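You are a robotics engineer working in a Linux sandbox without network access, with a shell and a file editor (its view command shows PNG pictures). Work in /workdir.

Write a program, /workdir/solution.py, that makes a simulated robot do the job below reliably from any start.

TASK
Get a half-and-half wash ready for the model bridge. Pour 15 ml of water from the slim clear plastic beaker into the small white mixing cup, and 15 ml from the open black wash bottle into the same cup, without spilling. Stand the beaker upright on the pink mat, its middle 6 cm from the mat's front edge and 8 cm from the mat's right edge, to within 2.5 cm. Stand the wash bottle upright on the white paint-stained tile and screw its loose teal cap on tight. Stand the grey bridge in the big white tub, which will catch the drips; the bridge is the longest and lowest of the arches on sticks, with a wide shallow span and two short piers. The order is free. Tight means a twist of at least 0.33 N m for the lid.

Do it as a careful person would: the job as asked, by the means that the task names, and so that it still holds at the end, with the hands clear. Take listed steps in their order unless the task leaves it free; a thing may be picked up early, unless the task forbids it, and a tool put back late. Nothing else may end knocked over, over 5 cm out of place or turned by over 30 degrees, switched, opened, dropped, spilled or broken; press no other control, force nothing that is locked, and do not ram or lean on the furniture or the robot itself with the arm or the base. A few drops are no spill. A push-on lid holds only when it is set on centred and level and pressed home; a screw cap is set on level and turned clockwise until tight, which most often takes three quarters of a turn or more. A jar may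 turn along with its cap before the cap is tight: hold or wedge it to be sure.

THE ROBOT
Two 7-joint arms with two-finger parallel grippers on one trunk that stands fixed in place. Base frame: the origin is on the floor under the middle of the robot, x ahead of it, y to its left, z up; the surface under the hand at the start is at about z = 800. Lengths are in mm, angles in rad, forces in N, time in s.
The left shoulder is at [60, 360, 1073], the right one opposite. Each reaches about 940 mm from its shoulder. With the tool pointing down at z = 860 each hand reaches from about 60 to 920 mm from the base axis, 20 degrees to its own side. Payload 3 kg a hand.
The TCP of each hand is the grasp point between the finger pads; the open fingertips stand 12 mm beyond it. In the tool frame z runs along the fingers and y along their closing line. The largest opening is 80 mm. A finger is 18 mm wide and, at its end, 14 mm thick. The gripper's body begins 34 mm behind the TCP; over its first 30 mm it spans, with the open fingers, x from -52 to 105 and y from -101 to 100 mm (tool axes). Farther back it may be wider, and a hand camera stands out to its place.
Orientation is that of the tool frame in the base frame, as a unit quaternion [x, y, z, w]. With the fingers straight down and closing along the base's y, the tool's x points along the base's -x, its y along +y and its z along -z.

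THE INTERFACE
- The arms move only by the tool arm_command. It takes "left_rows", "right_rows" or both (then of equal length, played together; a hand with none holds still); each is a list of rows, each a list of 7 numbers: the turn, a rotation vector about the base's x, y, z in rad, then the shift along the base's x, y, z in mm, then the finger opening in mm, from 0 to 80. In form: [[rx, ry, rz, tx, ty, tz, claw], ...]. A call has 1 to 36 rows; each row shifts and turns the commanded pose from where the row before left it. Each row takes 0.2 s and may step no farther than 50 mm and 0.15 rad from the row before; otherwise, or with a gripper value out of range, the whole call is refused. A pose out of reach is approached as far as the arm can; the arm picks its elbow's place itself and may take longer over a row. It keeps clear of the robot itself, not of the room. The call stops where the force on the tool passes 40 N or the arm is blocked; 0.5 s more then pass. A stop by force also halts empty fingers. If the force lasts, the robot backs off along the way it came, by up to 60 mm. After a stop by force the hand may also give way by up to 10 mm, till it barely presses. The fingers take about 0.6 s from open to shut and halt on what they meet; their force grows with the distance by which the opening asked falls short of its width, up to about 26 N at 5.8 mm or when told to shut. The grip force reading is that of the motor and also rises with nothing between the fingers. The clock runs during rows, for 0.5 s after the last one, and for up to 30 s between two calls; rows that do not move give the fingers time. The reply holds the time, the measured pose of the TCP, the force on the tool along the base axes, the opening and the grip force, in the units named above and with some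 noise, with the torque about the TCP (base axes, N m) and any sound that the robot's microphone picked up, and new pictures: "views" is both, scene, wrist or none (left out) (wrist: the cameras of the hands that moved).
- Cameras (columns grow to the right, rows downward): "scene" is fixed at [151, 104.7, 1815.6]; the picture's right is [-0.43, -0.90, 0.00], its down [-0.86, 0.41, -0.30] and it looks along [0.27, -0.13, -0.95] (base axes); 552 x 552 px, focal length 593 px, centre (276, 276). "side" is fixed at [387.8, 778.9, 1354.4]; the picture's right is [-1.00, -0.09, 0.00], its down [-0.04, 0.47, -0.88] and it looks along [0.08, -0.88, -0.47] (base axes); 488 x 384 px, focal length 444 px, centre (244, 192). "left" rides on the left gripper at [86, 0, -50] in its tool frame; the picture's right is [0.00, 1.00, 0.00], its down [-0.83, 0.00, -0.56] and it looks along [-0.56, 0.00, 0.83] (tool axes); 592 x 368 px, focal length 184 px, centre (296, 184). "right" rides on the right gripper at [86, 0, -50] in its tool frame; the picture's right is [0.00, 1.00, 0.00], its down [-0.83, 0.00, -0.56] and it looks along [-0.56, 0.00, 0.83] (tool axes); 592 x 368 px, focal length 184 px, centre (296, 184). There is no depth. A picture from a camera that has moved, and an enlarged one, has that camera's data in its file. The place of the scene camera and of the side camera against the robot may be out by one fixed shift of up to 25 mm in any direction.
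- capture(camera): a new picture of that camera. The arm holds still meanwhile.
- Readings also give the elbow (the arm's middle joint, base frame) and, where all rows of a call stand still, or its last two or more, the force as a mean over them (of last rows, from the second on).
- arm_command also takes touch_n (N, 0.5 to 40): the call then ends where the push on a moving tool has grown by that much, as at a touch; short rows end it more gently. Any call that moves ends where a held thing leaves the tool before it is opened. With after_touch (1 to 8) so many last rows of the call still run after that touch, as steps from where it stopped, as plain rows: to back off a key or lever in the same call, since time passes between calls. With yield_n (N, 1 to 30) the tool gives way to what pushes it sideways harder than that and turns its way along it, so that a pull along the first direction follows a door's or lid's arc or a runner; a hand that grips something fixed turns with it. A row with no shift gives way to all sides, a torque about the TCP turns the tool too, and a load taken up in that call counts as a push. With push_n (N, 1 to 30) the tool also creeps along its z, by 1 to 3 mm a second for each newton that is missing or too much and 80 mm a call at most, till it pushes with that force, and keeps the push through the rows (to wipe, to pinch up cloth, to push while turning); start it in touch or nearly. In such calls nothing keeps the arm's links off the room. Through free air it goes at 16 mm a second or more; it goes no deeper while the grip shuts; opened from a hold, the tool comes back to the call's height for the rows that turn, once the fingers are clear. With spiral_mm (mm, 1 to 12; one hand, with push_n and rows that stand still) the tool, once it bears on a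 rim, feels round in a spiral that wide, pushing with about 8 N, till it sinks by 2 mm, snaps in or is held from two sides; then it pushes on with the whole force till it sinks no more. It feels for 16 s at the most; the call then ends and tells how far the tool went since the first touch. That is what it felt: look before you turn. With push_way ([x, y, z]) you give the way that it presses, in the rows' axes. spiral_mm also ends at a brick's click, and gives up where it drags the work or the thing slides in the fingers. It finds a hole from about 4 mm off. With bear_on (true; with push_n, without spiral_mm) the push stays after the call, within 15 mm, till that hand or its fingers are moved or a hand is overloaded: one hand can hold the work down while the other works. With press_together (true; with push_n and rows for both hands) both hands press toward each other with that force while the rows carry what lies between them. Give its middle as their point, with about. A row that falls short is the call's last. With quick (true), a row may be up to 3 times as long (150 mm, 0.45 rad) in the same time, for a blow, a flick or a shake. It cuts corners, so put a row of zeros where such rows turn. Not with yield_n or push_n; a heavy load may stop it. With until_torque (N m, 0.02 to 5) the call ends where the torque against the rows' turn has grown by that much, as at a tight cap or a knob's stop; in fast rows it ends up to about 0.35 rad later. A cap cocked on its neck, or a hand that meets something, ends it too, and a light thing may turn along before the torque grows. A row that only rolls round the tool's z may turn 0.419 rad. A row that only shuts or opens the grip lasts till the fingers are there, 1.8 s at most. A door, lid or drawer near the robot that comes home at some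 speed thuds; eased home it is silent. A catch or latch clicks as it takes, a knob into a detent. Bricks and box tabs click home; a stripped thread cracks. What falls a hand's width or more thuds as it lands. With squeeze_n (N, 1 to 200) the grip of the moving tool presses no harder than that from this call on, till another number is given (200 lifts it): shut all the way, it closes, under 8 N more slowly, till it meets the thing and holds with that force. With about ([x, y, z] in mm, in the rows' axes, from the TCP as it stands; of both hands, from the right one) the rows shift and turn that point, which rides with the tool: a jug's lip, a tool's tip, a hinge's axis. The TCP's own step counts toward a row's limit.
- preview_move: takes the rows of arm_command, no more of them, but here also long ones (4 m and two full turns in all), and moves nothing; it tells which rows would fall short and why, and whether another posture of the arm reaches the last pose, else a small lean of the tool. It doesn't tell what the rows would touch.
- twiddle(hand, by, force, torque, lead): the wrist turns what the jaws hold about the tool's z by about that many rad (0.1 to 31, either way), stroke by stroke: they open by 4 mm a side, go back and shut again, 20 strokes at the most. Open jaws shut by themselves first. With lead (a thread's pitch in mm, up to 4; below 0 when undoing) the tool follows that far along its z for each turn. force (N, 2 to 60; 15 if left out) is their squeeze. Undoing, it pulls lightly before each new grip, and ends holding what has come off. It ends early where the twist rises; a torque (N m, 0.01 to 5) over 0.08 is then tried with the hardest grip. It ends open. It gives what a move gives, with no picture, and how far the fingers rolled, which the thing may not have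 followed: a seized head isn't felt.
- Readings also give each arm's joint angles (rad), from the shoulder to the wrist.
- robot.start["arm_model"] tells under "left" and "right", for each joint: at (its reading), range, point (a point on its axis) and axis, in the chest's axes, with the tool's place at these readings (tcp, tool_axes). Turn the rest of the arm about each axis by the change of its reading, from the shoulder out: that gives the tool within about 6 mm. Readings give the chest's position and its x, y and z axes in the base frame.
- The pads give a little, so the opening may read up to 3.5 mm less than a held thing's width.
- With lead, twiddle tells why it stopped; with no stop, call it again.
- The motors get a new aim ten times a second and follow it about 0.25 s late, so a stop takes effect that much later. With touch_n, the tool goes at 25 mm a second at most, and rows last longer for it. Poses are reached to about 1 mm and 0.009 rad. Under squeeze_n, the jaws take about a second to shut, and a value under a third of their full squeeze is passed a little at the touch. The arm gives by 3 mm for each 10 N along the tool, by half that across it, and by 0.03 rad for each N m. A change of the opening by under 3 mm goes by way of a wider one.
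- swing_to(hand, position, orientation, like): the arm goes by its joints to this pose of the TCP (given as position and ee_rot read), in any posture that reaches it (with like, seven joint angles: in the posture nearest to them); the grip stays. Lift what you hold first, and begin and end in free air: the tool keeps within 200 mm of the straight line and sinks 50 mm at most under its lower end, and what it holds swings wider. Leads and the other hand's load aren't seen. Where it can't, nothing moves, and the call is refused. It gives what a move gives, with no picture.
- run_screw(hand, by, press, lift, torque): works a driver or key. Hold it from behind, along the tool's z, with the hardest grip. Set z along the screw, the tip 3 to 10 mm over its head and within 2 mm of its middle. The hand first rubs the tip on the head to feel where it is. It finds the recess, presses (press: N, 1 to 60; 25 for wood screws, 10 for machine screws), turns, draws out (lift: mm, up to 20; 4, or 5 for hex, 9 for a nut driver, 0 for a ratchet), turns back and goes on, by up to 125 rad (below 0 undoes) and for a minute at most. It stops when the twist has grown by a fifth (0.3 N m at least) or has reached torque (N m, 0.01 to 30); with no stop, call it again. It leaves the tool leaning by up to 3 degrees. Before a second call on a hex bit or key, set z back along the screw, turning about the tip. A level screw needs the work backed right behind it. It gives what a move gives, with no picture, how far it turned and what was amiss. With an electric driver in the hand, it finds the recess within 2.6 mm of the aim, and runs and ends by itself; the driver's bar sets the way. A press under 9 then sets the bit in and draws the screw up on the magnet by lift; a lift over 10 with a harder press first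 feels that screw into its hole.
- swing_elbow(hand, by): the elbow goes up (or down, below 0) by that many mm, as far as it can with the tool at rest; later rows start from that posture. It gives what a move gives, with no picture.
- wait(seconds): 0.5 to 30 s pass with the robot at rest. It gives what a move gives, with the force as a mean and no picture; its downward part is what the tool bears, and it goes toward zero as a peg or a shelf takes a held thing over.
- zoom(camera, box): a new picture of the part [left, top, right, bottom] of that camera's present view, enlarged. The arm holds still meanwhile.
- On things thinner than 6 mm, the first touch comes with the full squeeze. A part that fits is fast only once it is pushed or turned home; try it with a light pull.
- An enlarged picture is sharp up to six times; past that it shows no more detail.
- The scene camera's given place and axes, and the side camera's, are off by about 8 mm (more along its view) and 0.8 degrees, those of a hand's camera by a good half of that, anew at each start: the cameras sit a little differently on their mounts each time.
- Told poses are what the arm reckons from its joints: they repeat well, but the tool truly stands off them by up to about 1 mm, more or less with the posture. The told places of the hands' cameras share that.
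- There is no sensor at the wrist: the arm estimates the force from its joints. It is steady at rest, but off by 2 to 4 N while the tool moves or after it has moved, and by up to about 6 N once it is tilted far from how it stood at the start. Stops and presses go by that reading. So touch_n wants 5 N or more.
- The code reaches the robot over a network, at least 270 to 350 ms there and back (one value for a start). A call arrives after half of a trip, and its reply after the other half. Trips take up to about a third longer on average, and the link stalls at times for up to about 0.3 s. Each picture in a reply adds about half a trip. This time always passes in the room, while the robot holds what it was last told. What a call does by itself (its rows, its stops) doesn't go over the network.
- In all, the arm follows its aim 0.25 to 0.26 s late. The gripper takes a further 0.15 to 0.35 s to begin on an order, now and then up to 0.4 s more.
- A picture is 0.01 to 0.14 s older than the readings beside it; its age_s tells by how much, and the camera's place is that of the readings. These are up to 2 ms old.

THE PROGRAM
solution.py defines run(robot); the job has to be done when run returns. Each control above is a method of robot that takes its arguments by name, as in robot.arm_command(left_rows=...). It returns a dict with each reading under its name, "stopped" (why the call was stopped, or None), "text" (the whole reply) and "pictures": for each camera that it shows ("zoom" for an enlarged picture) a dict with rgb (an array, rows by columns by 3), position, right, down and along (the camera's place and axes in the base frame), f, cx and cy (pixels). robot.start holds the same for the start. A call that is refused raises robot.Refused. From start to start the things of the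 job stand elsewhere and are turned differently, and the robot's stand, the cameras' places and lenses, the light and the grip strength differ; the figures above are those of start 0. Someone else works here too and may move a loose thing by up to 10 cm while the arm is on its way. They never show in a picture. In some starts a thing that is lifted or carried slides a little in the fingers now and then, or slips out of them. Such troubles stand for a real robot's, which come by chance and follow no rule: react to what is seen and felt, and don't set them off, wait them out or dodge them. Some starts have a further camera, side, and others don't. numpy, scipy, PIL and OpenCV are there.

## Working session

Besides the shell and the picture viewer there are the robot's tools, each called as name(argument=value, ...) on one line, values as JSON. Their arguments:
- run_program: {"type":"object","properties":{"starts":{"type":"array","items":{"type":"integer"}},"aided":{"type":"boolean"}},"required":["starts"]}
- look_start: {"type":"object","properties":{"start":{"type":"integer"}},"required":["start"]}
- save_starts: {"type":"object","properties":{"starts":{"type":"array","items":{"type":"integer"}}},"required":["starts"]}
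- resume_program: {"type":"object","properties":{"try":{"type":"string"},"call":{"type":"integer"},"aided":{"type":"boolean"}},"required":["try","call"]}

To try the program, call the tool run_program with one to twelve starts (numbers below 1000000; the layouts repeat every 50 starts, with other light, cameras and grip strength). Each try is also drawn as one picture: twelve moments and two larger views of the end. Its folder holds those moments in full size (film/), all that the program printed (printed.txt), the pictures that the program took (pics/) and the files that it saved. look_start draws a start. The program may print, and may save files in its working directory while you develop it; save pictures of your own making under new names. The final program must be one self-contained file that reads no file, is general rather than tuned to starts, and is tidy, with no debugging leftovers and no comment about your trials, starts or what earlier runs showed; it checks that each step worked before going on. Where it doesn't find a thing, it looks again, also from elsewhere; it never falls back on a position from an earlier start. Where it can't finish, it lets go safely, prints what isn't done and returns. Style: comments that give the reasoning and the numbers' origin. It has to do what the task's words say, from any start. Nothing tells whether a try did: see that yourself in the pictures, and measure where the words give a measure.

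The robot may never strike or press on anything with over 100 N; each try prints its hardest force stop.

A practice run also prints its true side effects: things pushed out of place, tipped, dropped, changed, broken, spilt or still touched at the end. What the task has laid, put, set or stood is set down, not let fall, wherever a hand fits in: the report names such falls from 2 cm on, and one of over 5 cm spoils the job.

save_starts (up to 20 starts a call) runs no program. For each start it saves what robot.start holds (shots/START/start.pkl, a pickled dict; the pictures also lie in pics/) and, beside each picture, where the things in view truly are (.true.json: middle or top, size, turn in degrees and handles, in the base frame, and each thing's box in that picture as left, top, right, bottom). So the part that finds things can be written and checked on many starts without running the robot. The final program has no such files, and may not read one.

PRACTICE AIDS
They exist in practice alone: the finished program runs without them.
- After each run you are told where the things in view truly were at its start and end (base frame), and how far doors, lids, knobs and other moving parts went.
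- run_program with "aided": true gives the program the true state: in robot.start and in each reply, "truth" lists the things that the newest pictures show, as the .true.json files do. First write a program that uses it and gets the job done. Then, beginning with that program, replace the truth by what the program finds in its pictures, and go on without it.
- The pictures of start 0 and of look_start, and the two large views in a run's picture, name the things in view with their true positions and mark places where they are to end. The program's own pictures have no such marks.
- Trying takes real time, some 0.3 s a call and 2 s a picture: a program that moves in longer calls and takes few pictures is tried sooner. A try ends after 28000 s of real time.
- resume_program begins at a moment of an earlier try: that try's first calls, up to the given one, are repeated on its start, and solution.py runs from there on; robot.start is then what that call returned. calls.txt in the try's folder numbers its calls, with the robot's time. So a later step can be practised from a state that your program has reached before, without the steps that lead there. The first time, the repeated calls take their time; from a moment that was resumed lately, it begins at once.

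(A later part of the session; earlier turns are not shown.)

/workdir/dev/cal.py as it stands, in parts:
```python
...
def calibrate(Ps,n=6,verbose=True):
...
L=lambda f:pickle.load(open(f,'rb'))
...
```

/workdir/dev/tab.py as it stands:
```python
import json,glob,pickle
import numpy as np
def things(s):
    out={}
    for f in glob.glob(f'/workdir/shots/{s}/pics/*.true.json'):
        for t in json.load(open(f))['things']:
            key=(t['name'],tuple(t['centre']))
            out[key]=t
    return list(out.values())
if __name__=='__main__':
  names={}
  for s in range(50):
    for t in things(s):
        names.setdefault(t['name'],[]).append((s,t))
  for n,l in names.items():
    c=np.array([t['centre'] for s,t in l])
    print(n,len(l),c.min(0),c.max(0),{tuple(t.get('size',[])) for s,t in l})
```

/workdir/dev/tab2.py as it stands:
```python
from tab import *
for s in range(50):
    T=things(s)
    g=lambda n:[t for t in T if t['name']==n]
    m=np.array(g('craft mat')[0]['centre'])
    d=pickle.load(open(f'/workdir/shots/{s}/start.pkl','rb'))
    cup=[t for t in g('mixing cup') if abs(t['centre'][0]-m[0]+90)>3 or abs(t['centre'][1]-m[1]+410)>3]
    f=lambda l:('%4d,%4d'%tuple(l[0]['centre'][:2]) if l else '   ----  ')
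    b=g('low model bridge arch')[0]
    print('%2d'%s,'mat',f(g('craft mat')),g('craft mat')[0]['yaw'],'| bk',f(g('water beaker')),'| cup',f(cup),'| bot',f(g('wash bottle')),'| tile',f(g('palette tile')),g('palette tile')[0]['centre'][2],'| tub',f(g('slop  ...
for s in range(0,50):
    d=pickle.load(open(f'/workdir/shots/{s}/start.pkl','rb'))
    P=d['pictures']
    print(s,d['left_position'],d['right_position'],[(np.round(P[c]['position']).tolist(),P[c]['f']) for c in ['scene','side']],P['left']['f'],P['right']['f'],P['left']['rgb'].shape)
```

View /workdir/v/a.png

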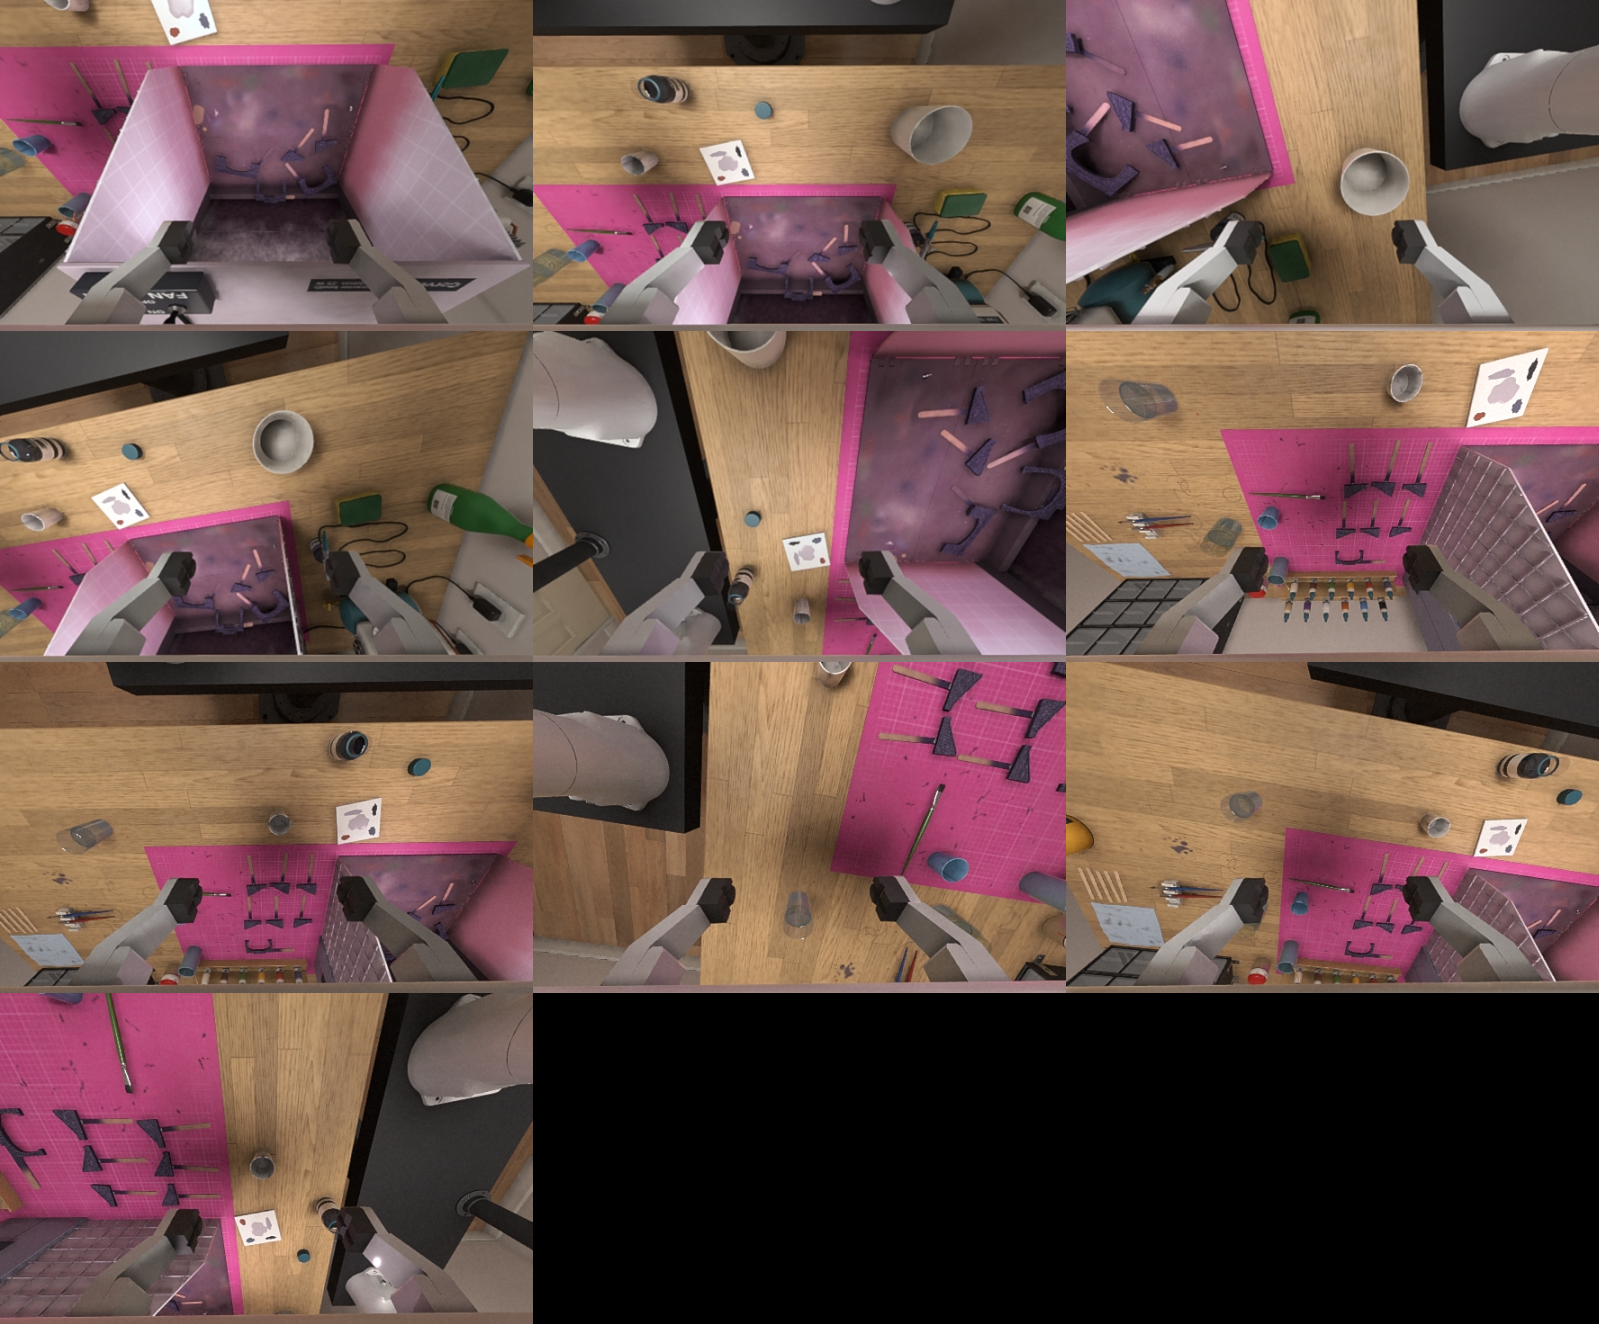

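```bash
cd /workdir/dev; cat > s2.py <<'E'
from cal import *
import time
F={}
for s in (1,3,7,10,13,17,18,36,41,47):
    S=L(f'../runs/008_start{s}/survey.pkl')
    for h in ('left','right'):
        t=time.time(); print(s,h); F[s,h]=calibrate(S[h]); f2=calibrate(S[h][1:],verbose=False); print('   w/o start',np.round((f2-F[s,h])[:3],2),np.round(np.degrees(f2-F[s,h])[3:],2),round(time.time()-t,1), S[h][0]['f'])
pickle.dump(F,open('fix8.pkl','wb'))
E
python3 s2.py; python3 tab2.py
```

```text
1 left
1692 [4.2  0.29 1.32] [ 0.02 -0.2   0.23] [] med 0.23
1685 [4.07 0.03 1.18] [-0.03 -0.18  0.23] [] med 0.212
   w/o start [ 0.06 -0.35  0.11] [-0.05 -0.01 -0.  ] 5.1 183.7
1 right
1915 [-1.93  3.49  3.8 ] [-0.05  0.09  0.69] [] med 0.157
1918 [-1.92  3.45  3.79] [-0.06  0.09  0.69] [] med 0.145
   w/o start [-0.03 -0.03  0.09] [-0.    0.01 -0.01] 5.5 183.7
3 left
1447 [-3.78 -2.08 -2.28] [-0.39  0.24 -0.38] [] med 0.149
1402 [-3.78 -1.97 -2.33] [-0.37  0.24 -0.38] [] med 0.132
   w/o start [ 0.03  0.12 -0.28] [ 0.01 -0.   -0.01] 5.0 183.7
3 right
1836 [ 0.79 -3.86 -7.16] [ 0.23 -0.03 -0.47] [] med 0.166
1928 [ 0.78 -3.88 -7.16] [ 0.22 -0.02 -0.47] [] med 0.155
   w/o start [-0.08 -0.02 -0.  ] [-0.    0.01  0.03] 5.6 183.7
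7 left
1449 [-1.57  3.99 -1.6 ] [ 0.14 -0.08  0.4 ] [] med 0.17
1433 [-1.63  4.03 -1.56] [ 0.15 -0.07  0.41] [] med 0.156
   w/o start [ 0.06 -0.2   0.36] [-0.02 -0.01  0.  ] 4.8 183.7
7 right
1466 [ 2.47  0.28 12.44] [-0.09 -0.31  0.3 ] [] med 0.174
1323 [ 2.51  0.32 12.44] [-0.08 -0.31  0.3 ] [] med 0.158
   w/o start [ 0.02 -0.02  0.06] [-0.   -0.01  0.02] 5.0 183.7
10 left
1854 [-0.05  0.87 -6.44] [0.17 0.07 0.07] [] med 0.331
1740 [-0.04  1.03 -6.36] [0.19 0.06 0.07] [] med 0.281
   w/o start [-0.39 -0.45  1.6 ] [-0.02  0.05  0.06] 5.7 183.7
10 right
1645 [2.08 0.55 3.84] [ 0.43 -0.25 -0.16] [] med 0.178
1623 [2.05 0.55 3.8 ] [ 0.43 -0.24 -0.16] [] med 0.175
   w/o start [-0.18  0.06 -0.18] [0.01 0.01 0.05] 5.2 183.7
13 left
2001 [-1.34  5.95 -2.12] [ 0.06 -0.41 -0.42] [] med 0.434
1818 [-1.33  5.82 -2.22] [ 0.04 -0.41 -0.41] [] med 0.34
   w/o start [-0.18 -0.15  1.29] [0.01 0.   0.08] 5.8 183.7
13 right
1663 [ 2.63  2.23 -5.1 ] [0.04 0.37 0.09] [] med 0.185
1691 [ 2.64  2.22 -5.11] [0.04 0.37 0.09] [] med 0.184
   w/o start [0.   0.08 0.02] [ 0.02 -0.01  0.01] 4.4 183.7
17 left
1622 [-2.1  -0.15 -1.26] [-0.41 -0.21 -0.32] [] med 0.215
1716 [-2.16 -0.34 -1.27] [-0.44 -0.2  -0.32] [] med 0.183
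   w/o start [-0.13  0.11 -0.12] [0.01 0.02 0.02] 5.0 183.7
17 right
2024 [2.85 4.09 3.03] [0.56 0.69 0.48] [] med 0.192
2078 [2.75 4.01 3.11] [0.54 0.7  0.49] [] med 0.187
   w/o start [ 0.17 -0.07  0.43] [-0.   -0.02 -0.03] 4.3 183.7
18 left
1531 [-3.94  4.52  7.6 ] [ 0.31  0.07 -0.04] [] med 0.272
1456 [-3.89  4.57  7.57] [ 0.32  0.07 -0.03] [] med 0.244
   w/o start [-0.27  0.65 -0.49] [ 0.08  0.06 -0.03] 3.8 183.7
18 right
1764 [ 1.03  1.23 -7.3 ] [-0.18  0.07 -0.33] [] med 0.19
1984 [ 1.02  1.23 -7.35] [-0.18  0.07 -0.33] [] med 0.185
   w/o start [ 0.08  0.57 -0.59] [ 0.07 -0.02  0.  ] 5.4 183.7
36 left
1772 [ 0.84 -3.14 -5.09] [-0.03 -0.12 -0.13] [] med 0.21
1867 [ 0.82 -3.07 -5.07] [-0.02 -0.12 -0.12] [] med 0.21
   w/o start [ 0.09  0.09 -0.48] [ 0.    0.   -0.06] 5.5 183.7
36 right
1527 [-2.07  0.56 -9.49] [-0.02  0.14  0.21] [] med 0.17
1753 [-2.05  0.57 -9.47] [-0.01  0.14  0.22] [] med 0.163
   w/o start [-0.03 -0.05 -0.03] [-0.01  0.01 -0.04] 4.6 183.7
41 left
1384 [-2.88  4.19 -3.91] [-0.02  0.09  0.1 ] [] med 0.156
1419 [-2.86  4.2  -3.9 ] [-0.02  0.08  0.1 ] [] med 0.142
   w/o start [-0.1   0.55 -0.46] [ 0.06  0.02 -0.01] 3.8 183.7
41 right
1129 [-4.31 -1.9   4.04] [-0.22 -0.07 -0.04] [] med 0.14
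1050 [-4.36 -1.96  4.01] [-0.23 -0.06 -0.05] [] med 0.132
   w/o start [ 0.05  0.03 -0.08] [-0.   -0.   -0.02] 3.7 183.7
47 left
1243 [-0.39 -4.1   7.17] [-0.36 -0.42  0.44] [] med 0.315
1030 [-0.46 -3.83  7.23] [-0.32 -0.41  0.44] [] med 0.274
   w/o start [-0.03  0.01  0.49] [ 0.01 -0.    0.02] 4.1 183.7
47 right
1590 [3.89 2.77 1.04] [-0.31  0.62 -0.17] [] med 0.142
1529 [3.87 2.67 1.01] [-0.33  0.62 -0.16] [] med 0.126
   w/o start [-0.06  0.33 -0.5 ] [ 0.03  0.01 -0.  ] 3.6 183.7
 0 mat  800,  70 -90.0 | bk  335,-318 | cup  437,-228 | bot  335,-150 | tile  347, -29 803.0 | tub  440, 243 | lid    ----   | br [-29. 139.] -104.0 5 True
 1 mat  800, -30 -90.0 | bk  447,-580 | cup  428,-163 | bot  281, -47 | tile  441,  24 803.0 | tub  358, 439 | lid    ----   | br [-29. 139.] -104.0 5 True
 2 mat  850, -30 -90.0 | bk  405,-203 | cup  344,-345 | bot  375, -99 | tile  466,  53 803.0 | tub  424, 275 | lid  370, 120 | br [-29. 139.] -104.0 5 True
 3 mat  850, -30 -90.0 | bk  382,-531 | cup  349,-181 | bot  317,  54 | tile  435, -56 803.0 | tub  463, 117 | lid  370, 120 | br [-29. 139.] -104.0 5 True
 4 mat  900,  70 -90.0 | bk  449,-124 | cup  552,-215 | bot  417, -19 | tile  539, 134 803.0 | tub  547, 412 | lid  420, 220 | br [-29. 139.] -104.0 5 True
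 5 mat  850,  20 -90.0 | bk  393, -92 | cup  415,-283 | bot  531, 191 | tile  395,  36 803.0 | tub  346, 346 | lid  370, 170 | br [-29. 139.] -104.0 5 True
 6 mat  900,  20 -90.0 | bk  442,-125 | cup  379,-287 | bot  555, -75 | tile  467,  88 803.0 | tub  519, 403 | lid  420, 170 | br [-29. 139.] -104.0 5 True
 7 mat  850,  20 -90.0 | bk  573,-498 | cup  415,-148 | bot  495,-161 | tile  376, -25 803.0 | tub  484, 394 | lid    ----   | br [-29. 139.] -104.0 5 True
 8 mat  850,  20 -90.0 | bk  564,-507 | cup  488,-134 | bot  331,  71 | tile  491, 160 805.0 | tub  434, 320 | lid  370, 170 | br [-29. 139.] -104.0 5 True
 9 mat  850,  20 -90.0 | bk  420,-363 | cup  367,-260 | bot  329,-103 | tile  378,   8 803.0 | tub  452, 288 | lid  370, 170 | br [-29. 139.] -104.0 5 True
10 mat  900, 170 -90.0 | bk  368,-205 | cup  408,-128 | bot  511,   3 | tile  392, 103 803.0 | tub  543, 288 | lid  420, 320 | br [-28. 139.] -104.0 5 True
11 mat  800, -30 -90.0 | bk  416,-155 | cup  305,-362 | bot  461, 114 | tile  304, -96 803.0 | tub  297, 341 | lid    ----   | br [-29. 139.] -104.0 5 True
12 mat  850, -80 -90.0 | bk  380,-390 | cup  484,-358 | bot  389,-109 | tile  389,-218 803.0 | tub  341, 324 | lid  370,  70 | br [-29. 139.] -104.0 5 True
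13 mat  800, -30 -90.0 | bk  293,-379 | cup  368, -92 | bot  288,-210 | tile  450, 181 805.0 | tub  291, 389 | lid  320, 120 | br [-29. 139.] -104.0 5 True
14 mat  900, 170 -90.0 | bk  388,-282 | cup  561,-260 | bot  521, 222 | tile  444,   6 803.0 | tub  419, 472 | lid  420, 320 | br [-28. 139.] -104.0 5 True
15 mat  900,  20 -90.0 | bk  563,-257 | cup  431,-153 | bot  484,  83 | tile  426, -35 803.0 | tub  439, 459 | lid  420, 170 | br [-29. 139.] -104.0 5 True
16 mat  850,  20 -90.0 | bk  320,-275 | cup  511,-197 | bot  340,-186 | tile  402, -76 803.0 | tub  402, 315 | lid  370, 170 | br [-29. 139.] -104.0 5 True
17 mat  750,  20 -90.0 | bk  322,-517 | cup  268,-126 | bot  371, -55 | tile  250,  23 803.0 | tub  348, 453 | lid    ----   | br [-29. 139.] -104.0 5 True
18 mat  850,  20 -90.0 | bk  385,-204 | cup  310,-180 | bot  472, -68 | tile  366, -43 803.0 | tub  452, 386 | lid  370, 170 | br [-29. 139.] -104.0 5 True
19 mat  800, -30 -90.0 | bk  346,-550 | cup  276,-268 | bot  435,  43 | tile  325,-133 803.0 | tub  429, 341 | lid  320, 120 | br [-29. 139.] -104.0 5 True
20 mat  900,  70 -90.0 | bk  550,-268 | cup  455,-257 | bot  540,-123 | tile  432,   0 803.0 | tub  527, 409 | lid  420, 220 | br [-28. 139.] -104.0 5 True
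21 mat  850, -30 -90.0 | bk  505,-286 | cup  420,-295 | bot  341,-164 | tile  484, 135 803.0 | tub  439, 301 | lid    ----   | br [-29. 139.] -104.0 5 True
22 mat  850,  20 -90.0 | bk  327,-455 | cup  512,-201 | bot  396,-127 | tile  359,  74 803.0 | tub  446, 451 | lid    ----   | br [-29. 139.] -104.0 5 True
23 mat  800,  20 -90.0 | bk  352,-256 | cup  444,-118 | bot  408, 119 | tile  316, -48 803.0 | tub  411, 345 | lid    ----   | br [-29. 139.] -104.0 5 True
24 mat  850,  20 -90.0 | bk  427,-159 | cup  425, -33 | bot  348,  33 | tile  471, 125 803.0 | tub  477, 392 | lid  370, 170 | br [-29. 139.] -104.0 5 True
25 mat  900,  70 -90.0 | bk  476,-136 | cup  397,-230 | bot  459,  -2 | tile  472, 131 803.0 | tub  398, 362 | lid  420, 220 | br [-28. 139.] -104.0 5 True
26 mat  850,  70 -90.0 | bk  424,-229 | cup  398,  -4 | bot  527,-111 | tile  496, 177 805.0 | tub  391, 443 | lid  370, 220 | br [-28. 139.] -104.0 5 True
27 mat  850,  20 -90.0 | bk  499,-345 | cup  377,-362 | bot  453, -97 | tile  369,  11 803.0 | tub  448, 367 | lid  370, 170 | br [-29. 139.] -104.0 5 True
28 mat  850,  20 -90.0 | bk  440,-275 | cup  344,-297 | bot  513,-164 | tile  379, -94 803.0 | tub  433, 351 | lid  370, 170 | br [-29. 139.] -104.0 5 True
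29 mat  850,  70 -90.0 | bk  507,-407 | cup  412,-192 | bot  517, 121 | tile  356,  93 803.0 | tub  392, 379 | lid  370, 220 | br [-28. 139.] -104.0 5 True
30 mat  900, -30 -90.0 | bk  380,-292 | cup  488,-319 | bot  366,-114 | tile  417,  -1 803.0 | tub  419, 392 | lid  420, 120 | br [-29. 139.] -104.0 5 True
31 mat  900, -30 -90.0 | bk  438,-460 | cup  428,-351 | bot  494,  17 | tile  440,-165 803.0 | tub  453, 297 | lid  420, 120 | br [-29. 139.] -104.0 5 True
32 mat  850,  20 -90.0 | bk  404,-160 | cup  480,-190 | bot  483, -88 | tile  430,  67 803.0 | tub  368, 266 | lid    ----   | br [-29. 139.] -104.0 5 True
33 mat  850,  20 -90.0 | bk  508,-208 | cup  325,-125 | bot  444, -56 | tile  496,  91 805.0 | tub  454, 378 | lid    ----   | br [-29. 139.] -104.0 5 True
34 mat  850,  70 -90.0 | bk  454,-269 | cup  373,-317 | bot  338,-169 | tile  393, -12 803.0 | tub  372, 459 | lid  370, 220 | br [-28. 139.] -104.0 5 True
35 mat  850,  20 -90.0 | bk  419,-282 | cup  354,-179 | bot  511,-227 | tile  356, -58 803.0 | tub  494, 207 | lid  370, 170 | br [-29. 139.] -104.0 5 True
36 mat  850,  70 -90.0 | bk  368,-279 | cup  390,-145 | bot  495,  95 | tile  352, -23 803.0 | tub  376, 117 | lid  370, 220 | br [-28. 139.] -104.0 5 True
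37 mat  800,  20 -90.0 | bk  303,-254 | cup  470,-350 | bot  464,  30 | tile  428,-149 803.0 | tub  348, 303 | lid  320, 170 | br [-29. 139.] -104.0 5 True
38 mat  850,  20 -90.0 | bk  448,-425 | cup  351,-305 | bot  365,-211 | tile  401, -37 803.0 | tub  417, 413 | lid  370, 170 | br [-29. 139.] -104.0 5 True
39 mat  900,  70 -90.0 | bk  399,-371 | cup  438,-216 | bot  473,   2 | tile  550, 153 805.0 | tub  490, 359 | lid  420, 220 | br [-29. 139.] -104.0 5 True
40 mat  900, -30 -90.0 | bk  447,-523 | cup  474,-195 | bot  535,  70 | tile  415, -67 803.0 | tub  424, 336 | lid  420, 120 | br [-29. 139.] -104.0 5 True
41 mat  900,  70 -90.0 | bk  410,-152 | cup  408, -70 | bot  547,-192 | tile  384, 127 803.0 | tub  544, 181 | lid  420, 220 | br [-29. 139.] -104.0 5 True
42 mat  850,  20 -90.0 | bk  437,-431 | cup  496,-146 | bot  363, 109 | tile  430, -13 803.0 | tub  351, 344 | lid    ----   | br [-29. 139.] -104.0 5 True
43 mat  850,  20 -90.0 | bk  434,-357 | cup  329,-267 | bot  387, -82 | tile  372,  49 803.0 | tub  452, 406 | lid  370, 170 | br [-29. 139.] -104.0 5 True
44 mat  900, -30 -90.0 | bk  444,-267 | cup  368,-367 | bot  502,-118 | tile  535,  75 805.0 | tub  387, 329 | lid  420, 120 | br [-29. 139.] -104.0 5 True
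45 mat  900,  70 -90.0 | bk  543,-317 | cup  414,-124 | bot  566,-212 | tile  464,  60 803.0 | tub  433, 387 | lid  420, 220 | br [-28. 139.] -104.0 5 True
46 mat  800,  70 -90.0 | bk  389,-371 | cup  279,-158 | bot  456,  95 | tile  302, 106 803.0 | tub  294, 418 | lid    ----   | br [-28. 139.] -104.0 5 True
47 mat  900,  20 -90.0 | bk  438,-363 | cup  363,-119 | bot  379,-198 | tile  553, 199 805.0 | tub  506, 367 | lid  420, 170 | br [-29. 139.] -104.0 5 True
48 mat  800,  70 -90.0 | bk  469,-429 | cup  445, -23 | bot  309, -60 | tile  432,  94 805.0 | tub  361, 319 | lid    ----   | br [-28. 139.] -104.0 5 True
49 mat  800,  20 -90.0 | bk  288,-387 | cup  352,-278 | bot  395,-184 | tile  434,  55 803.0 | tub  422, 461 | lid  320, 170 | br [-29. 139.] -104.0 5 True
0 [556.9, 89.8, 1184.1] [461.8, -303.2, 1098.6] [([151.0, 105.0, 1816.0], 593.2), ([388.0, 779.0, 1354.0], 444.5)] 183.7 183.7 (368, 592, 3)
1 [599.4, 173.9, 1168.1] [507.9, -276.8, 1099.5] [([185.0, -256.0, 2010.0], 488.0), ([333.0, -1388.0, 1435.0], 527.5)] 183.7 183.7 (368, 592, 3)
2 [554.8, 147.3, 1155.9] [476.3, -295.2, 1137.2] [([280.0, 329.0, 2203.0], 719.6), ([132.0, -873.0, 1169.0], 467.6)] 183.7 183.7 (368, 592, 3)
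3 [595.7, 104.2, 1106.4] [528.6, -343.3, 1146.1] [([383.0, -266.0, 1928.0], 433.0), ([268.0, 708.0, 1153.0], 355.4)] 183.7 183.7 (368, 592, 3)
4 [494.5, 216.1, 1158.8] [639.9, -185.9, 1119.4] [([474.0, 166.0, 1853.0], 501.9), ([55.0, 745.0, 1171.0], 443.5)] 183.7 183.7 (368, 592, 3)
5 [475.5, 286.4, 1147.1] [623.4, -173.1, 1145.3] [([141.0, 117.0, 1876.0], 515.6), ([369.0, -1252.0, 1294.0], 527.5)] 183.7 183.7 (368, 592, 3)
6 [491.7, 214.1, 1160.0] [498.5, -197.9, 1141.3] [([458.0, 186.0, 1893.0], 434.3), ([8.0, 677.0, 1337.0], 489.1)] 183.7 183.7 (368, 592, 3)
7 [553.6, 84.3, 1188.7] [589.8, -309.0, 1129.1] [([278.0, 191.0, 1928.0], 526.3), ([71.0, 793.0, 1268.0], 501.6)] 183.7 183.7 (368, 592, 3)
8 [611.6, 198.9, 1094.2] [563.6, -180.1, 1131.3] [([184.0, -115.0, 1900.0], 407.1), ([120.0, 740.0, 1277.0], 524.4)] 183.7 183.7 (368, 592, 3)
9 [548.9, 149.1, 1138.3] [543.7, -291.9, 1138.8] [([277.0, 40.0, 1866.0], 503.3), ([172.0, 726.0, 1361.0], 423.6)] 183.7 183.7 (368, 592, 3)
10 [463.9, 272.5, 1133.3] [505.3, -153.3, 1099.5] [([594.0, 289.0, 1912.0], 487.1), ([25.0, 772.0, 1362.0], 408.2)] 183.7 183.7 (368, 592, 3)
11 [637.6, 192.7, 1149.8] [456.9, -248.1, 1094.5] [([260.0, -81.0, 1955.0], 462.8), ([221.0, -904.0, 1286.0], 472.3)] 183.7 183.7 (368, 592, 3)
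12 [406.5, 56.0, 1105.6] [372.6, -355.5, 1165.4] [([294.0, -56.0, 2007.0], 488.4), ([713.0, -1016.0, 1219.0], 527.5)] 183.7 183.7 (368, 592, 3)
13 [406.0, 60.7, 1093.5] [585.9, -310.5, 1094.9] [([882.0, 263.0, 2262.0], 713.5), ([154.0, -922.0, 1194.0], 525.2)] 183.7 183.7 (368, 592, 3)
14 [476.7, 271.2, 1118.3] [551.4, -170.4, 1138.3] [([708.0, 592.0, 2257.0], 747.3), ([-67.0, 799.0, 1388.0], 518.5)] 183.7 183.7 (368, 592, 3)
15 [650.7, 245.8, 1098.4] [485.8, -218.0, 1167.2] [([372.0, 214.0, 1944.0], 483.2), ([-73.0, 740.0, 1291.0], 524.3)] 183.7 183.7 (368, 592, 3)
16 [544.5, 93.2, 1145.4] [530.5, -356.2, 1136.9] [([451.0, 97.0, 2275.0], 758.3), ([127.0, -823.0, 1225.0], 448.4)] 183.7 183.7 (368, 592, 3)
17 [538.3, 118.4, 1155.4] [466.8, -222.0, 1094.2] [([504.0, -105.0, 2004.0], 445.8), ([192.0, -990.0, 1154.0], 499.8)] 183.7 183.7 (368, 592, 3)
18 [543.9, 210.9, 1127.2] [498.1, -194.3, 1165.4] [([176.0, -55.0, 1843.0], 491.5), ([426.0, -826.0, 1240.0], 457.5)] 183.7 183.7 (368, 592, 3)
19 [522.9, 175.2, 1177.6] [572.0, -352.3, 1149.7] [([53.0, -304.0, 2251.0], 665.8), ([100.0, -966.0, 1215.0], 456.2)] 183.7 183.7 (368, 592, 3)
20 [588.8, 161.0, 1116.7] [488.6, -220.1, 1098.5] [([412.0, 211.0, 2229.0], 619.9), ([256.0, 838.0, 1345.0], 449.4)] 183.7 183.7 (368, 592, 3)
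21 [627.1, 204.1, 1170.7] [584.4, -354.7, 1107.8] [([165.0, 17.0, 1858.0], 576.6), ([478.0, -900.0, 1286.0], 452.5)] 183.7 183.7 (368, 592, 3)
22 [627.8, 187.1, 1142.8] [527.2, -276.6, 1122.6] [([584.0, 295.0, 1975.0], 454.2), ([-12.0, -1165.0, 1504.0], 527.5)] 183.7 183.7 (368, 592, 3)
23 [573.6, 287.8, 1095.4] [525.5, -240.3, 1095.5] [([203.0, 36.0, 1846.0], 534.5), ([94.0, 746.0, 1316.0], 506.9)] 183.7 183.7 (368, 592, 3)
24 [524.4, 219.7, 1156.0] [624.2, -209.1, 1142.7] [([252.0, 140.0, 1838.0], 450.5), ([19.0, 672.0, 1359.0], 460.1)] 183.7 183.7 (368, 592, 3)
25 [566.6, 281.4, 1094.8] [609.8, -298.8, 1178.3] [([461.0, 66.0, 1940.0], 533.6), ([64.0, 809.0, 1254.0], 506.1)] 183.7 183.7 (368, 592, 3)
26 [529.8, 248.9, 1149.3] [521.5, -159.1, 1178.2] [([327.0, 39.0, 1930.0], 563.5), ([887.0, -716.0, 1338.0], 527.5)] 183.7 183.7 (368, 592, 3)
27 [529.4, 148.8, 1182.7] [594.6, -344.8, 1166.0] [([221.0, 26.0, 1885.0], 490.8), ([527.0, -1203.0, 1352.0], 527.5)] 183.7 183.7 (368, 592, 3)
28 [524.0, 146.3, 1188.1] [561.3, -380.5, 1175.5] [([273.0, -34.0, 1908.0], 542.9), ([95.0, -746.0, 1345.0], 444.6)] 183.7 183.7 (368, 592, 3)
29 [481.4, 252.4, 1189.8] [524.8, -237.9, 1180.7] [([269.0, -302.0, 1878.0], 501.8), ([786.0, -876.0, 1248.0], 501.2)] 183.7 183.7 (368, 592, 3)
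30 [677.8, 131.2, 1106.3] [563.5, -341.7, 1094.5] [([209.0, 433.0, 2226.0], 604.8), ([58.0, -750.0, 1371.0], 444.8)] 183.7 183.7 (368, 592, 3)
31 [505.8, 128.0, 1112.7] [499.5, -359.7, 1170.6] [([469.0, 80.0, 1973.0], 512.5), ([128.0, 734.0, 1360.0], 475.0)] 183.7 183.7 (368, 592, 3)
32 [615.1, 202.9, 1180.5] [585.6, -338.9, 1118.7] [([184.0, -25.0, 1877.0], 518.5), ([-10.0, 700.0, 1276.0], 527.5)] 183.7 183.7 (368, 592, 3)
33 [636.7, 230.4, 1172.9] [609.2, -301.8, 1187.1] [([361.0, 130.0, 1904.0], 636.2), ([899.0, -784.0, 1241.0], 500.7)] 183.7 183.7 (368, 592, 3)
34 [541.1, 205.7, 1092.4] [593.2, -292.2, 1160.7] [([319.0, 312.0, 1941.0], 477.1), ([218.0, -1169.0, 1323.0], 527.5)] 183.7 183.7 (368, 592, 3)
35 [507.0, 121.1, 1183.3] [560.6, -329.0, 1153.5] [([204.0, 244.0, 2147.0], 755.7), ([249.0, 738.0, 1261.0], 416.1)] 183.7 183.7 (368, 592, 3)
36 [542.4, 175.4, 1134.6] [571.5, -215.9, 1093.8] [([296.0, 18.0, 1866.0], 576.7), ([188.0, 800.0, 1159.0], 416.6)] 183.7 183.7 (368, 592, 3)
37 [499.2, 171.1, 1174.5] [449.2, -288.4, 1117.6] [([280.0, 58.0, 1911.0], 493.7), ([266.0, -872.0, 1262.0], 486.9)] 183.7 183.7 (368, 592, 3)
38 [552.8, 111.3, 1189.6] [530.9, -323.6, 1191.0] [([422.0, 116.0, 1996.0], 458.8), ([48.0, -809.0, 1342.0], 454.9)] 183.7 183.7 (368, 592, 3)
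39 [558.1, 301.5, 1170.0] [488.0, -236.1, 1092.3] [([489.0, -182.0, 1961.0], 496.1), ([-6.0, 723.0, 1382.0], 527.5)] 183.7 183.7 (368, 592, 3)
40 [596.0, 163.4, 1133.4] [529.6, -272.7, 1199.4] [([244.0, -284.0, 1949.0], 441.6), ([19.0, 729.0, 1304.0], 479.5)] 183.7 183.7 (368, 592, 3)
41 [585.9, 236.5, 1161.3] [628.6, -277.4, 1116.0] [([252.0, 30.0, 1837.0], 491.5), ([267.0, 784.0, 1262.0], 397.3)] 183.7 183.7 (368, 592, 3)
42 [622.9, 207.9, 1108.2] [593.1, -271.9, 1100.4] [([310.0, -104.0, 1961.0], 549.7), ([140.0, -843.0, 1393.0], 432.1)] 183.7 183.7 (368, 592, 3)
43 [541.5, 163.4, 1106.8] [557.9, -244.4, 1096.3] [([318.0, 441.0, 2208.0], 721.9), ([530.0, -863.0, 1224.0], 474.9)] 183.7 183.7 (368, 592, 3)
44 [551.8, 180.2, 1098.6] [461.7, -294.1, 1151.2] [([186.0, 362.0, 2239.0], 691.0), ([838.0, -916.0, 1274.0], 497.7)] 183.7 183.7 (368, 592, 3)
45 [614.3, 235.8, 1130.1] [611.1, -340.7, 1094.2] [([346.0, 134.0, 1931.0], 567.9), ([-17.0, 772.0, 1243.0], 516.2)] 183.7 183.7 (368, 592, 3)
46 [630.1, 291.9, 1118.9] [635.3, -198.0, 1149.4] [([191.0, 74.0, 1942.0], 610.2), ([200.0, -859.0, 1269.0], 465.5)] 183.7 183.7 (368, 592, 3)
47 [587.4, 150.8, 1128.5] [469.5, -259.5, 1148.8] [([455.0, 350.0, 2238.0], 703.1), ([111.0, 780.0, 1326.0], 484.4)] 183.7 183.7 (368, 592, 3)
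48 [609.5, 210.8, 1099.5] [557.3, -257.2, 1193.8] [([19.0, -297.0, 2190.0], 742.3), ([339.0, 817.0, 1361.0], 403.7)] 183.7 183.7 (368, 592, 3)
49 [332.7, 44.1, 1151.8] [522.9, -376.6, 1154.9] [([482.0, 377.0, 1937.0], 530.0), ([-91.0, -1092.0, 1454.0], 527.5)] 183.7 183.7 (368, 592, 3)
```

```bash
cd /workdir; cat dev/e4.py; cat runs/007_start0/printed.txt | cut -c1-220 | head -70; cat dev/e3.py
```

```text
def run(robot):
    b=B(robot); h='right'
    b.go(h,[450,-330,980],ori(90,-10)); b.zoom_at(h,'puddle',[437,-250,810],70)
    b.go(h,[560,-470,960],ori(90,50)); b.go(h,[560,-470,885],ori(90,56)); b.zoom_at(h,'bk',[560,-319,838],45)
    b.go(h,[560,-470,1000],ori(90,50)); b.go(h,[347,-280,1000],ori(90,56));  b.go(h,[347,-280,950],ori(90,56))
    h='left'; T=b.truth
    b.go(h,[320,220,900],ori(90)); b.go(h,[320,220,814.5],ori(90),step=15); b.grip(h,0)
    b.go(h,[320,220,940],ori(90)); b.go(h,[347,-30,925],ori(90)); b.go(h,[347,-30,916],ori(90))
    z=lambda n:(b.zoom_at('right',n,[347,-30,880],45),print(T.get('lid'),T.get('wash bottle')))
    z('k0'); b.pic('left','l0')
    r=b.go(h,[347,-30,890],ori(90),step=2,touch_n=6); z('k1')
    for i in range(6):
        r=b.upd(robot.arm_command(left_rows=[[0,0,-.17,0,0,0,0]]*6,push_n=28 if i else 10,until_torque=.55))
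        print(i,r['stopped'],r['left_position'],r['left_force'],r['left_ft_torque'],r['left_finger_gap'],r['left_joint angles'],r['time']); z(f'k{i+2}')
        if r['stopped']: print(r['text']); break
    b.grip(h,60); b.go(h,[347,-30,980]); z('k9')
go right [ 450.1 -330.5  980.6] err [ 0.1 -0.5  0.6] 0.54 q [-0.67, -0.473, 0.829, 2.674, 0.241, 0.831, -1.644] F [-0.9, -1.0, -0.8] t 114.0
go right [ 560.2 -469.4  960.3] err [0.2 0.6 0.3] 0.5 q [-0.815, 0.291, 0.37, 2.08, 0.684, 1.307, -2.37] F [-1.0, 0.2, 0.6] t 117.2
go right [ 560.  -469.7  884.4] err [ 0.   0.3 -0.6] 0.24 q [-0.857, 0.497, 0.396, 2.047, 0.698, 1.251, -2.477] F [-1.9, 1.8, 0.1] t 118.6
go right [ 559.2 -470.7  999.2] err [-0.8 -0.7 -0.8] 0.62 q [-0.864, 0.227, 0.407, 2.065, 0.691, 1.381, -2.328] F [-2.8, -0.4, -0.2] t 120.8
go right [ 347.1 -279.2 1000.6] err [0.1 0.8 0.6] 0.42 q [-0.702, -0.607, 0.445, 2.901, 1.121, 1.515, -2.471] F [-2.2, 1.6, -0.3] t 123.4
go right [ 346.9 -280.5  949.8] err [-0.1 -0.5 -0.2] 0.21 q [-0.728, -0.429, 0.515, 2.913, 1.162, 1.375, -2.595] F [-1.8, 1.2, 0.2] t 124.7
go left [319.6 220.8 899.9] err [-0.4  0.8 -0.1] 0.3 q [0.106, -0.483, 0.517, 3.03, 0.419, 0.586, 1.789] F [0.3, 2.2, -0.5] t 128.3
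go left [319.6 220.  814.6] err [-0.4  0.   0.1] 0.36 q [-0.25, -0.035, 0.812, 3.032, 0.227, 0.134, 1.904] F [1.2, -0.3, 0.4] t 130.6
grip left 0 32.5 26.2 [1.3, 1.9, 0.2] None
go left [320.1 219.6 940.2] err [ 0.1 -0.4  0.2] 0.3 q [0.01, -0.679, 0.611, 2.991, 0.52, 0.803, 1.702] F [0.6, 1.4, -0.5] t 134.3
go left [347.  -30.2 925. ] err [ 0.  -0.2  0. ] 0.2 q [-0.738, -0.44, 1.688, 2.403, 0.641, 0.792, 2.053] F [1.0, 2.1, 0.9] t 136.7
go left [347.5 -29.6 915.7] err [ 0.5  0.4 -0.3] 0.16 q [-0.77, -0.475, 1.724, 2.403, 0.691, 0.789, 2.018] F [0.5, 0.2, -0.1] t 137.7
{'name': 'lid', 'centre': [347.0, -29.0, 909.0], 'size': [34.0, 34.0, 16.0], 'yaw': -90.0, 'tilt': 0, 'foot_top_z': [901.0, 917.0]} {'name': 'wash bottle', 'centre': [347.0, -30.0, 852.0], 'size': [44.0, 44.0, 90.0], 'ya
STOP stopped in row 9 (left hand): the force on the tool changed by as much as was asked; the commanded pose now lies on the row's line, as far along as the tool got
go left [347.2 -29.2 902.2] err [ 0.2  0.8 12.2] 0.11 q [-0.775, -0.648, 1.73, 2.384, 0.895, 0.871, 1.887] F [0.5, 1.5, 0.2] t 141.3
{'name': 'lid', 'centre': [347.0, -29.0, 896.0], 'size': [34.0, 34.0, 16.0], 'yaw': -90.0, 'tilt': 0, 'foot_top_z': [887.0, 904.0]} {'name': 'wash bottle', 'centre': [347.0, -29.0, 852.0], 'size': [44.0, 44.0, 90.0], 'ya
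0 None [348.2, -29.8, 901.1] [-0.7, 2.6, 9.2] [-0.12, -0.13, 0.04] 32.5 [-0.848, -0.445, 1.817, 2.41, 0.677, 0.733, 1.007] 143.9
{'name': 'lid', 'centre': [348.0, -30.0, 895.0], 'size': [34.0, 34.0, 16.0], 'yaw': -148.0, 'tilt': 0, 'foot_top_z': [887.0, 903.0]} {'name': 'wash bottle', 'centre': [348.0, -30.0, 852.0], 'size': [44.0, 44.0, 90.0], 'y
1 None [349.6, -30.8, 900.6] [-1.8, 5.5, 23.4] [-0.09, 0.09, 0.03] 32.5 [-1.0, -0.284, 1.963, 2.429, 0.449, 0.642, 0.147] 146.4
{'name': 'lid', 'centre': [350.0, -31.0, 894.0], 'size': [34.0, 34.0, 16.0], 'yaw': 153.0, 'tilt': 1, 'foot_top_z': [886.0, 902.0]} {'name': 'wash bottle', 'centre': [349.0, -31.0, 852.0], 'size': [44.0, 44.0, 90.0], 'ya
2 None [349.4, -31.7, 899.0] [0.6, 3.4, 26.9] [0.07, 0.02, 0.03] 32.5 [-1.175, -0.206, 2.133, 2.438, 0.309, 0.606, -0.775] 149.0
{'name': 'lid', 'centre': [349.0, -32.0, 893.0], 'size': [34.0, 34.0, 16.0], 'yaw': 95.0, 'tilt': 1, 'foot_top_z': [885.0, 902.0]} {'name': 'wash bottle', 'centre': [349.0, -31.0, 852.0], 'size': [44.0, 44.0, 90.0], 'yaw
3 None [349.1, -31.6, 898.1] [-0.1, 3.3, 29.2] [0.04, 0.17, 0.01] 32.5 [-1.312, -0.175, 2.267, 2.438, 0.241, 0.602, -1.747] 151.6
{'name': 'lid', 'centre': [349.0, -32.0, 893.0], 'size': [34.0, 34.0, 16.0], 'yaw': 36.0, 'tilt': 1, 'foot_top_z': [885.0, 901.0]} {'name': 'wash bottle', 'centre': [349.0, -32.0, 852.0], 'size': [44.0, 44.0, 90.0], 'yaw
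4 None [349.5, -32.9, 898.0] [0.0, 0.3, 27.0] [0.16, 0.3, 0.06] 32.5 [-1.419, -0.157, 2.37, 2.44, 0.201, 0.59, -2.731] 154.5
{'name': 'lid', 'centre': [350.0, -33.0, 892.0], 'size': [34.0, 34.0, 16.0], 'yaw': -22.0, 'tilt': 0, 'foot_top_z': [884.0, 901.0]} {'name': 'wash bottle', 'centre': [350.0, -33.0, 852.0], 'size': [44.0, 44.0, 90.0], 'ya
5 None [348.2, -33.2, 897.9] [1.5, 0.4, 23.6] [-0.17, 0.13, 0.14] 32.5 [-1.789, -0.119, 2.735, 2.447, 0.077, 0.572, -3.656] 157.1
{'name': 'lid', 'centre': [348.0, -33.0, 892.0], 'size': [34.0, 34.0, 16.0], 'yaw': -80.0, 'tilt': 1, 'foot_top_z': [884.0, 901.0]} {'name': 'wash bottle', 'centre': [349.0, -34.0, 852.0], 'size': [44.0, 44.0, 90.0], 'ya
grip left 60 59.5 0.0 [0.5, -0.6, -2.7] None
go left [346.9 -25.3 968. ] err [ -0.1   4.7 -12. ] None q [-1.667, 0.063, 2.597, 2.424, -0.044, 0.77, -3.588] F [0.5, 2.2, -2.4] t 161.4
{'name': 'lid', 'centre': [357.0, -32.0, 893.0], 'size': [34.0, 34.0, 16.0], 'yaw': -79.0, 'tilt': 0, 'foot_top_z': [885.0, 901.0]} {'name': 'wash bottle', 'centre': [357.0, -32.0, 852.0], 'size': [44.0, 44.0, 90.0], 'ya
def sideR(head,phi): return ori(head+180,-phi)
def pourpose(lipw,head,phi,tilt,r,up):
    R=sideR(head,phi-tilt); v=rz(head)@ry(tilt)@np.array([r,0,up]); return lipw-v,R
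def run(robot):
    b=B(robot); b.fixed=robot.start['pictures']
    T=b.truth; c=lambda n:np.array(T[n]['centre'])
    b.go('left',[400,400,1100],ori())
    h='right'; cup=c('mixing cup'); cup[2]=842
    bk=c('water beaker'); bk[2]=850; head=90; u=rz(head)[:,0]; phi=62
    b.go(h,bk-u*50+[0,0,120],sideR(head,phi))
    b.go(h,bk-u*45+[0,0,20],sideR(head,phi)); b.pic(h,'a0')
    b.go(h,bk,sideR(head,phi),step=15)
    b.grip(h,0); b.pic(h,'a1')
    b.go(h,bk+[0,0,55],sideR(head,phi),step=15); b.pic(h,'a2'); print(T['water beaker'])
    b.go(h,*pourpose(cup-u*12+[0,0,70],head,phi,10,27.5,22),step=15)
    b.go(h,*pourpose(cup-u*11+[0,0,20],head,phi,38,27.5,22),step=8,ang=.06)
    for t in (42,44,46,48,50,52,54):
        b.go(h,*pourpose(cup-u*11+[0,0,17],head,phi,t,27.5,22),ang=.01)
        b.zoom_at(h,f'b{t}',cup,36); print(T['water beaker'], b.last['text'].count('sound'))
    b.upd(robot.wait(seconds=3)); b.zoom_at(h,f'b54w',cup,36)
    b.zoom_at('side','b_side',cup,80)
    b.go(h,*pourpose(cup-u*11+[0,0,20],head,phi,38,27.5,22),ang=.08); b.zoom_at(h,f'b_end',cup,36)
    b.go(h,*pourpose(cup-u*40+[0,0,80],head,phi,0,27.5,22),step=15,ang=.08)
    b.go(h,[560,-320,890],sideR(head,phi),step=15)
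    b.go(h,[560,-320,858],sideR(head,phi),step=15)
    r=b.go(h,[560,-320,848],sideR(head,phi),step=3,touch_n=6); print(r['text'])
    b.grip(h,80)
    b.go(h,[560,-420,895],sideR(head,phi))
    b.go(h,[400,-380,950],sideR(head,phi))
    bk=c('wash bottle'); bk[2]=852; phi=65
    b.go(h,bk-u*45+[0,0,30],sideR(head,phi)); b.pic(h,'c0')
    b.go(h,bk,sideR(head,phi),step=15)
    b.grip(h,0); b.pic(h,'c1')
    b.go(h,bk+[0,0,55],sideR(head,phi),step=15); b.pic(h,'c2'); print(T['wash bottle'])
    b.go(h,*pourpose(cup-u*40+[0,0,100],head,phi,0,14,38),step=15)
    b.go(h,*pourpose(cup-u*9+[0,0,22],head,phi,55,14,38),step=8,ang=.08)
    for t in (62,68,72,75,78,81):
        b.go(h,*pourpose(cup-u*9+[0,0,14],head,phi,t,14,38),ang=.015)
        b.zoom_at(h,f'd{t}',cup,36); print(T['wash bottle'])
    b.go(h,*pourpose(cup-u*9+[0,0,22],head,phi,55,14,38),step=8,ang=.1); b.zoom_at(h,f'd_end',cup,36)
    b.go(h,*pourpose(cup-u*40+[0,0,100],head,phi,0,14,38),step=15)
    t=c('palette tile')
    b.go(h,[t[0],t[1],900],sideR(head,phi),step=15)
    b.go(h,[t[0],t[1],865],sideR(head,phi),step=15)
    b.go(h,[t[0],t[1],855],sideR(head,phi),step=3,touch_n=6)
    b.grip(h,80)
    b.go(h,[t[0],t[1]-60,900],sideR(head,phi))
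    b.go(h,[400,-300,1050],ori(0,0)); b.pic(h,'e')
```

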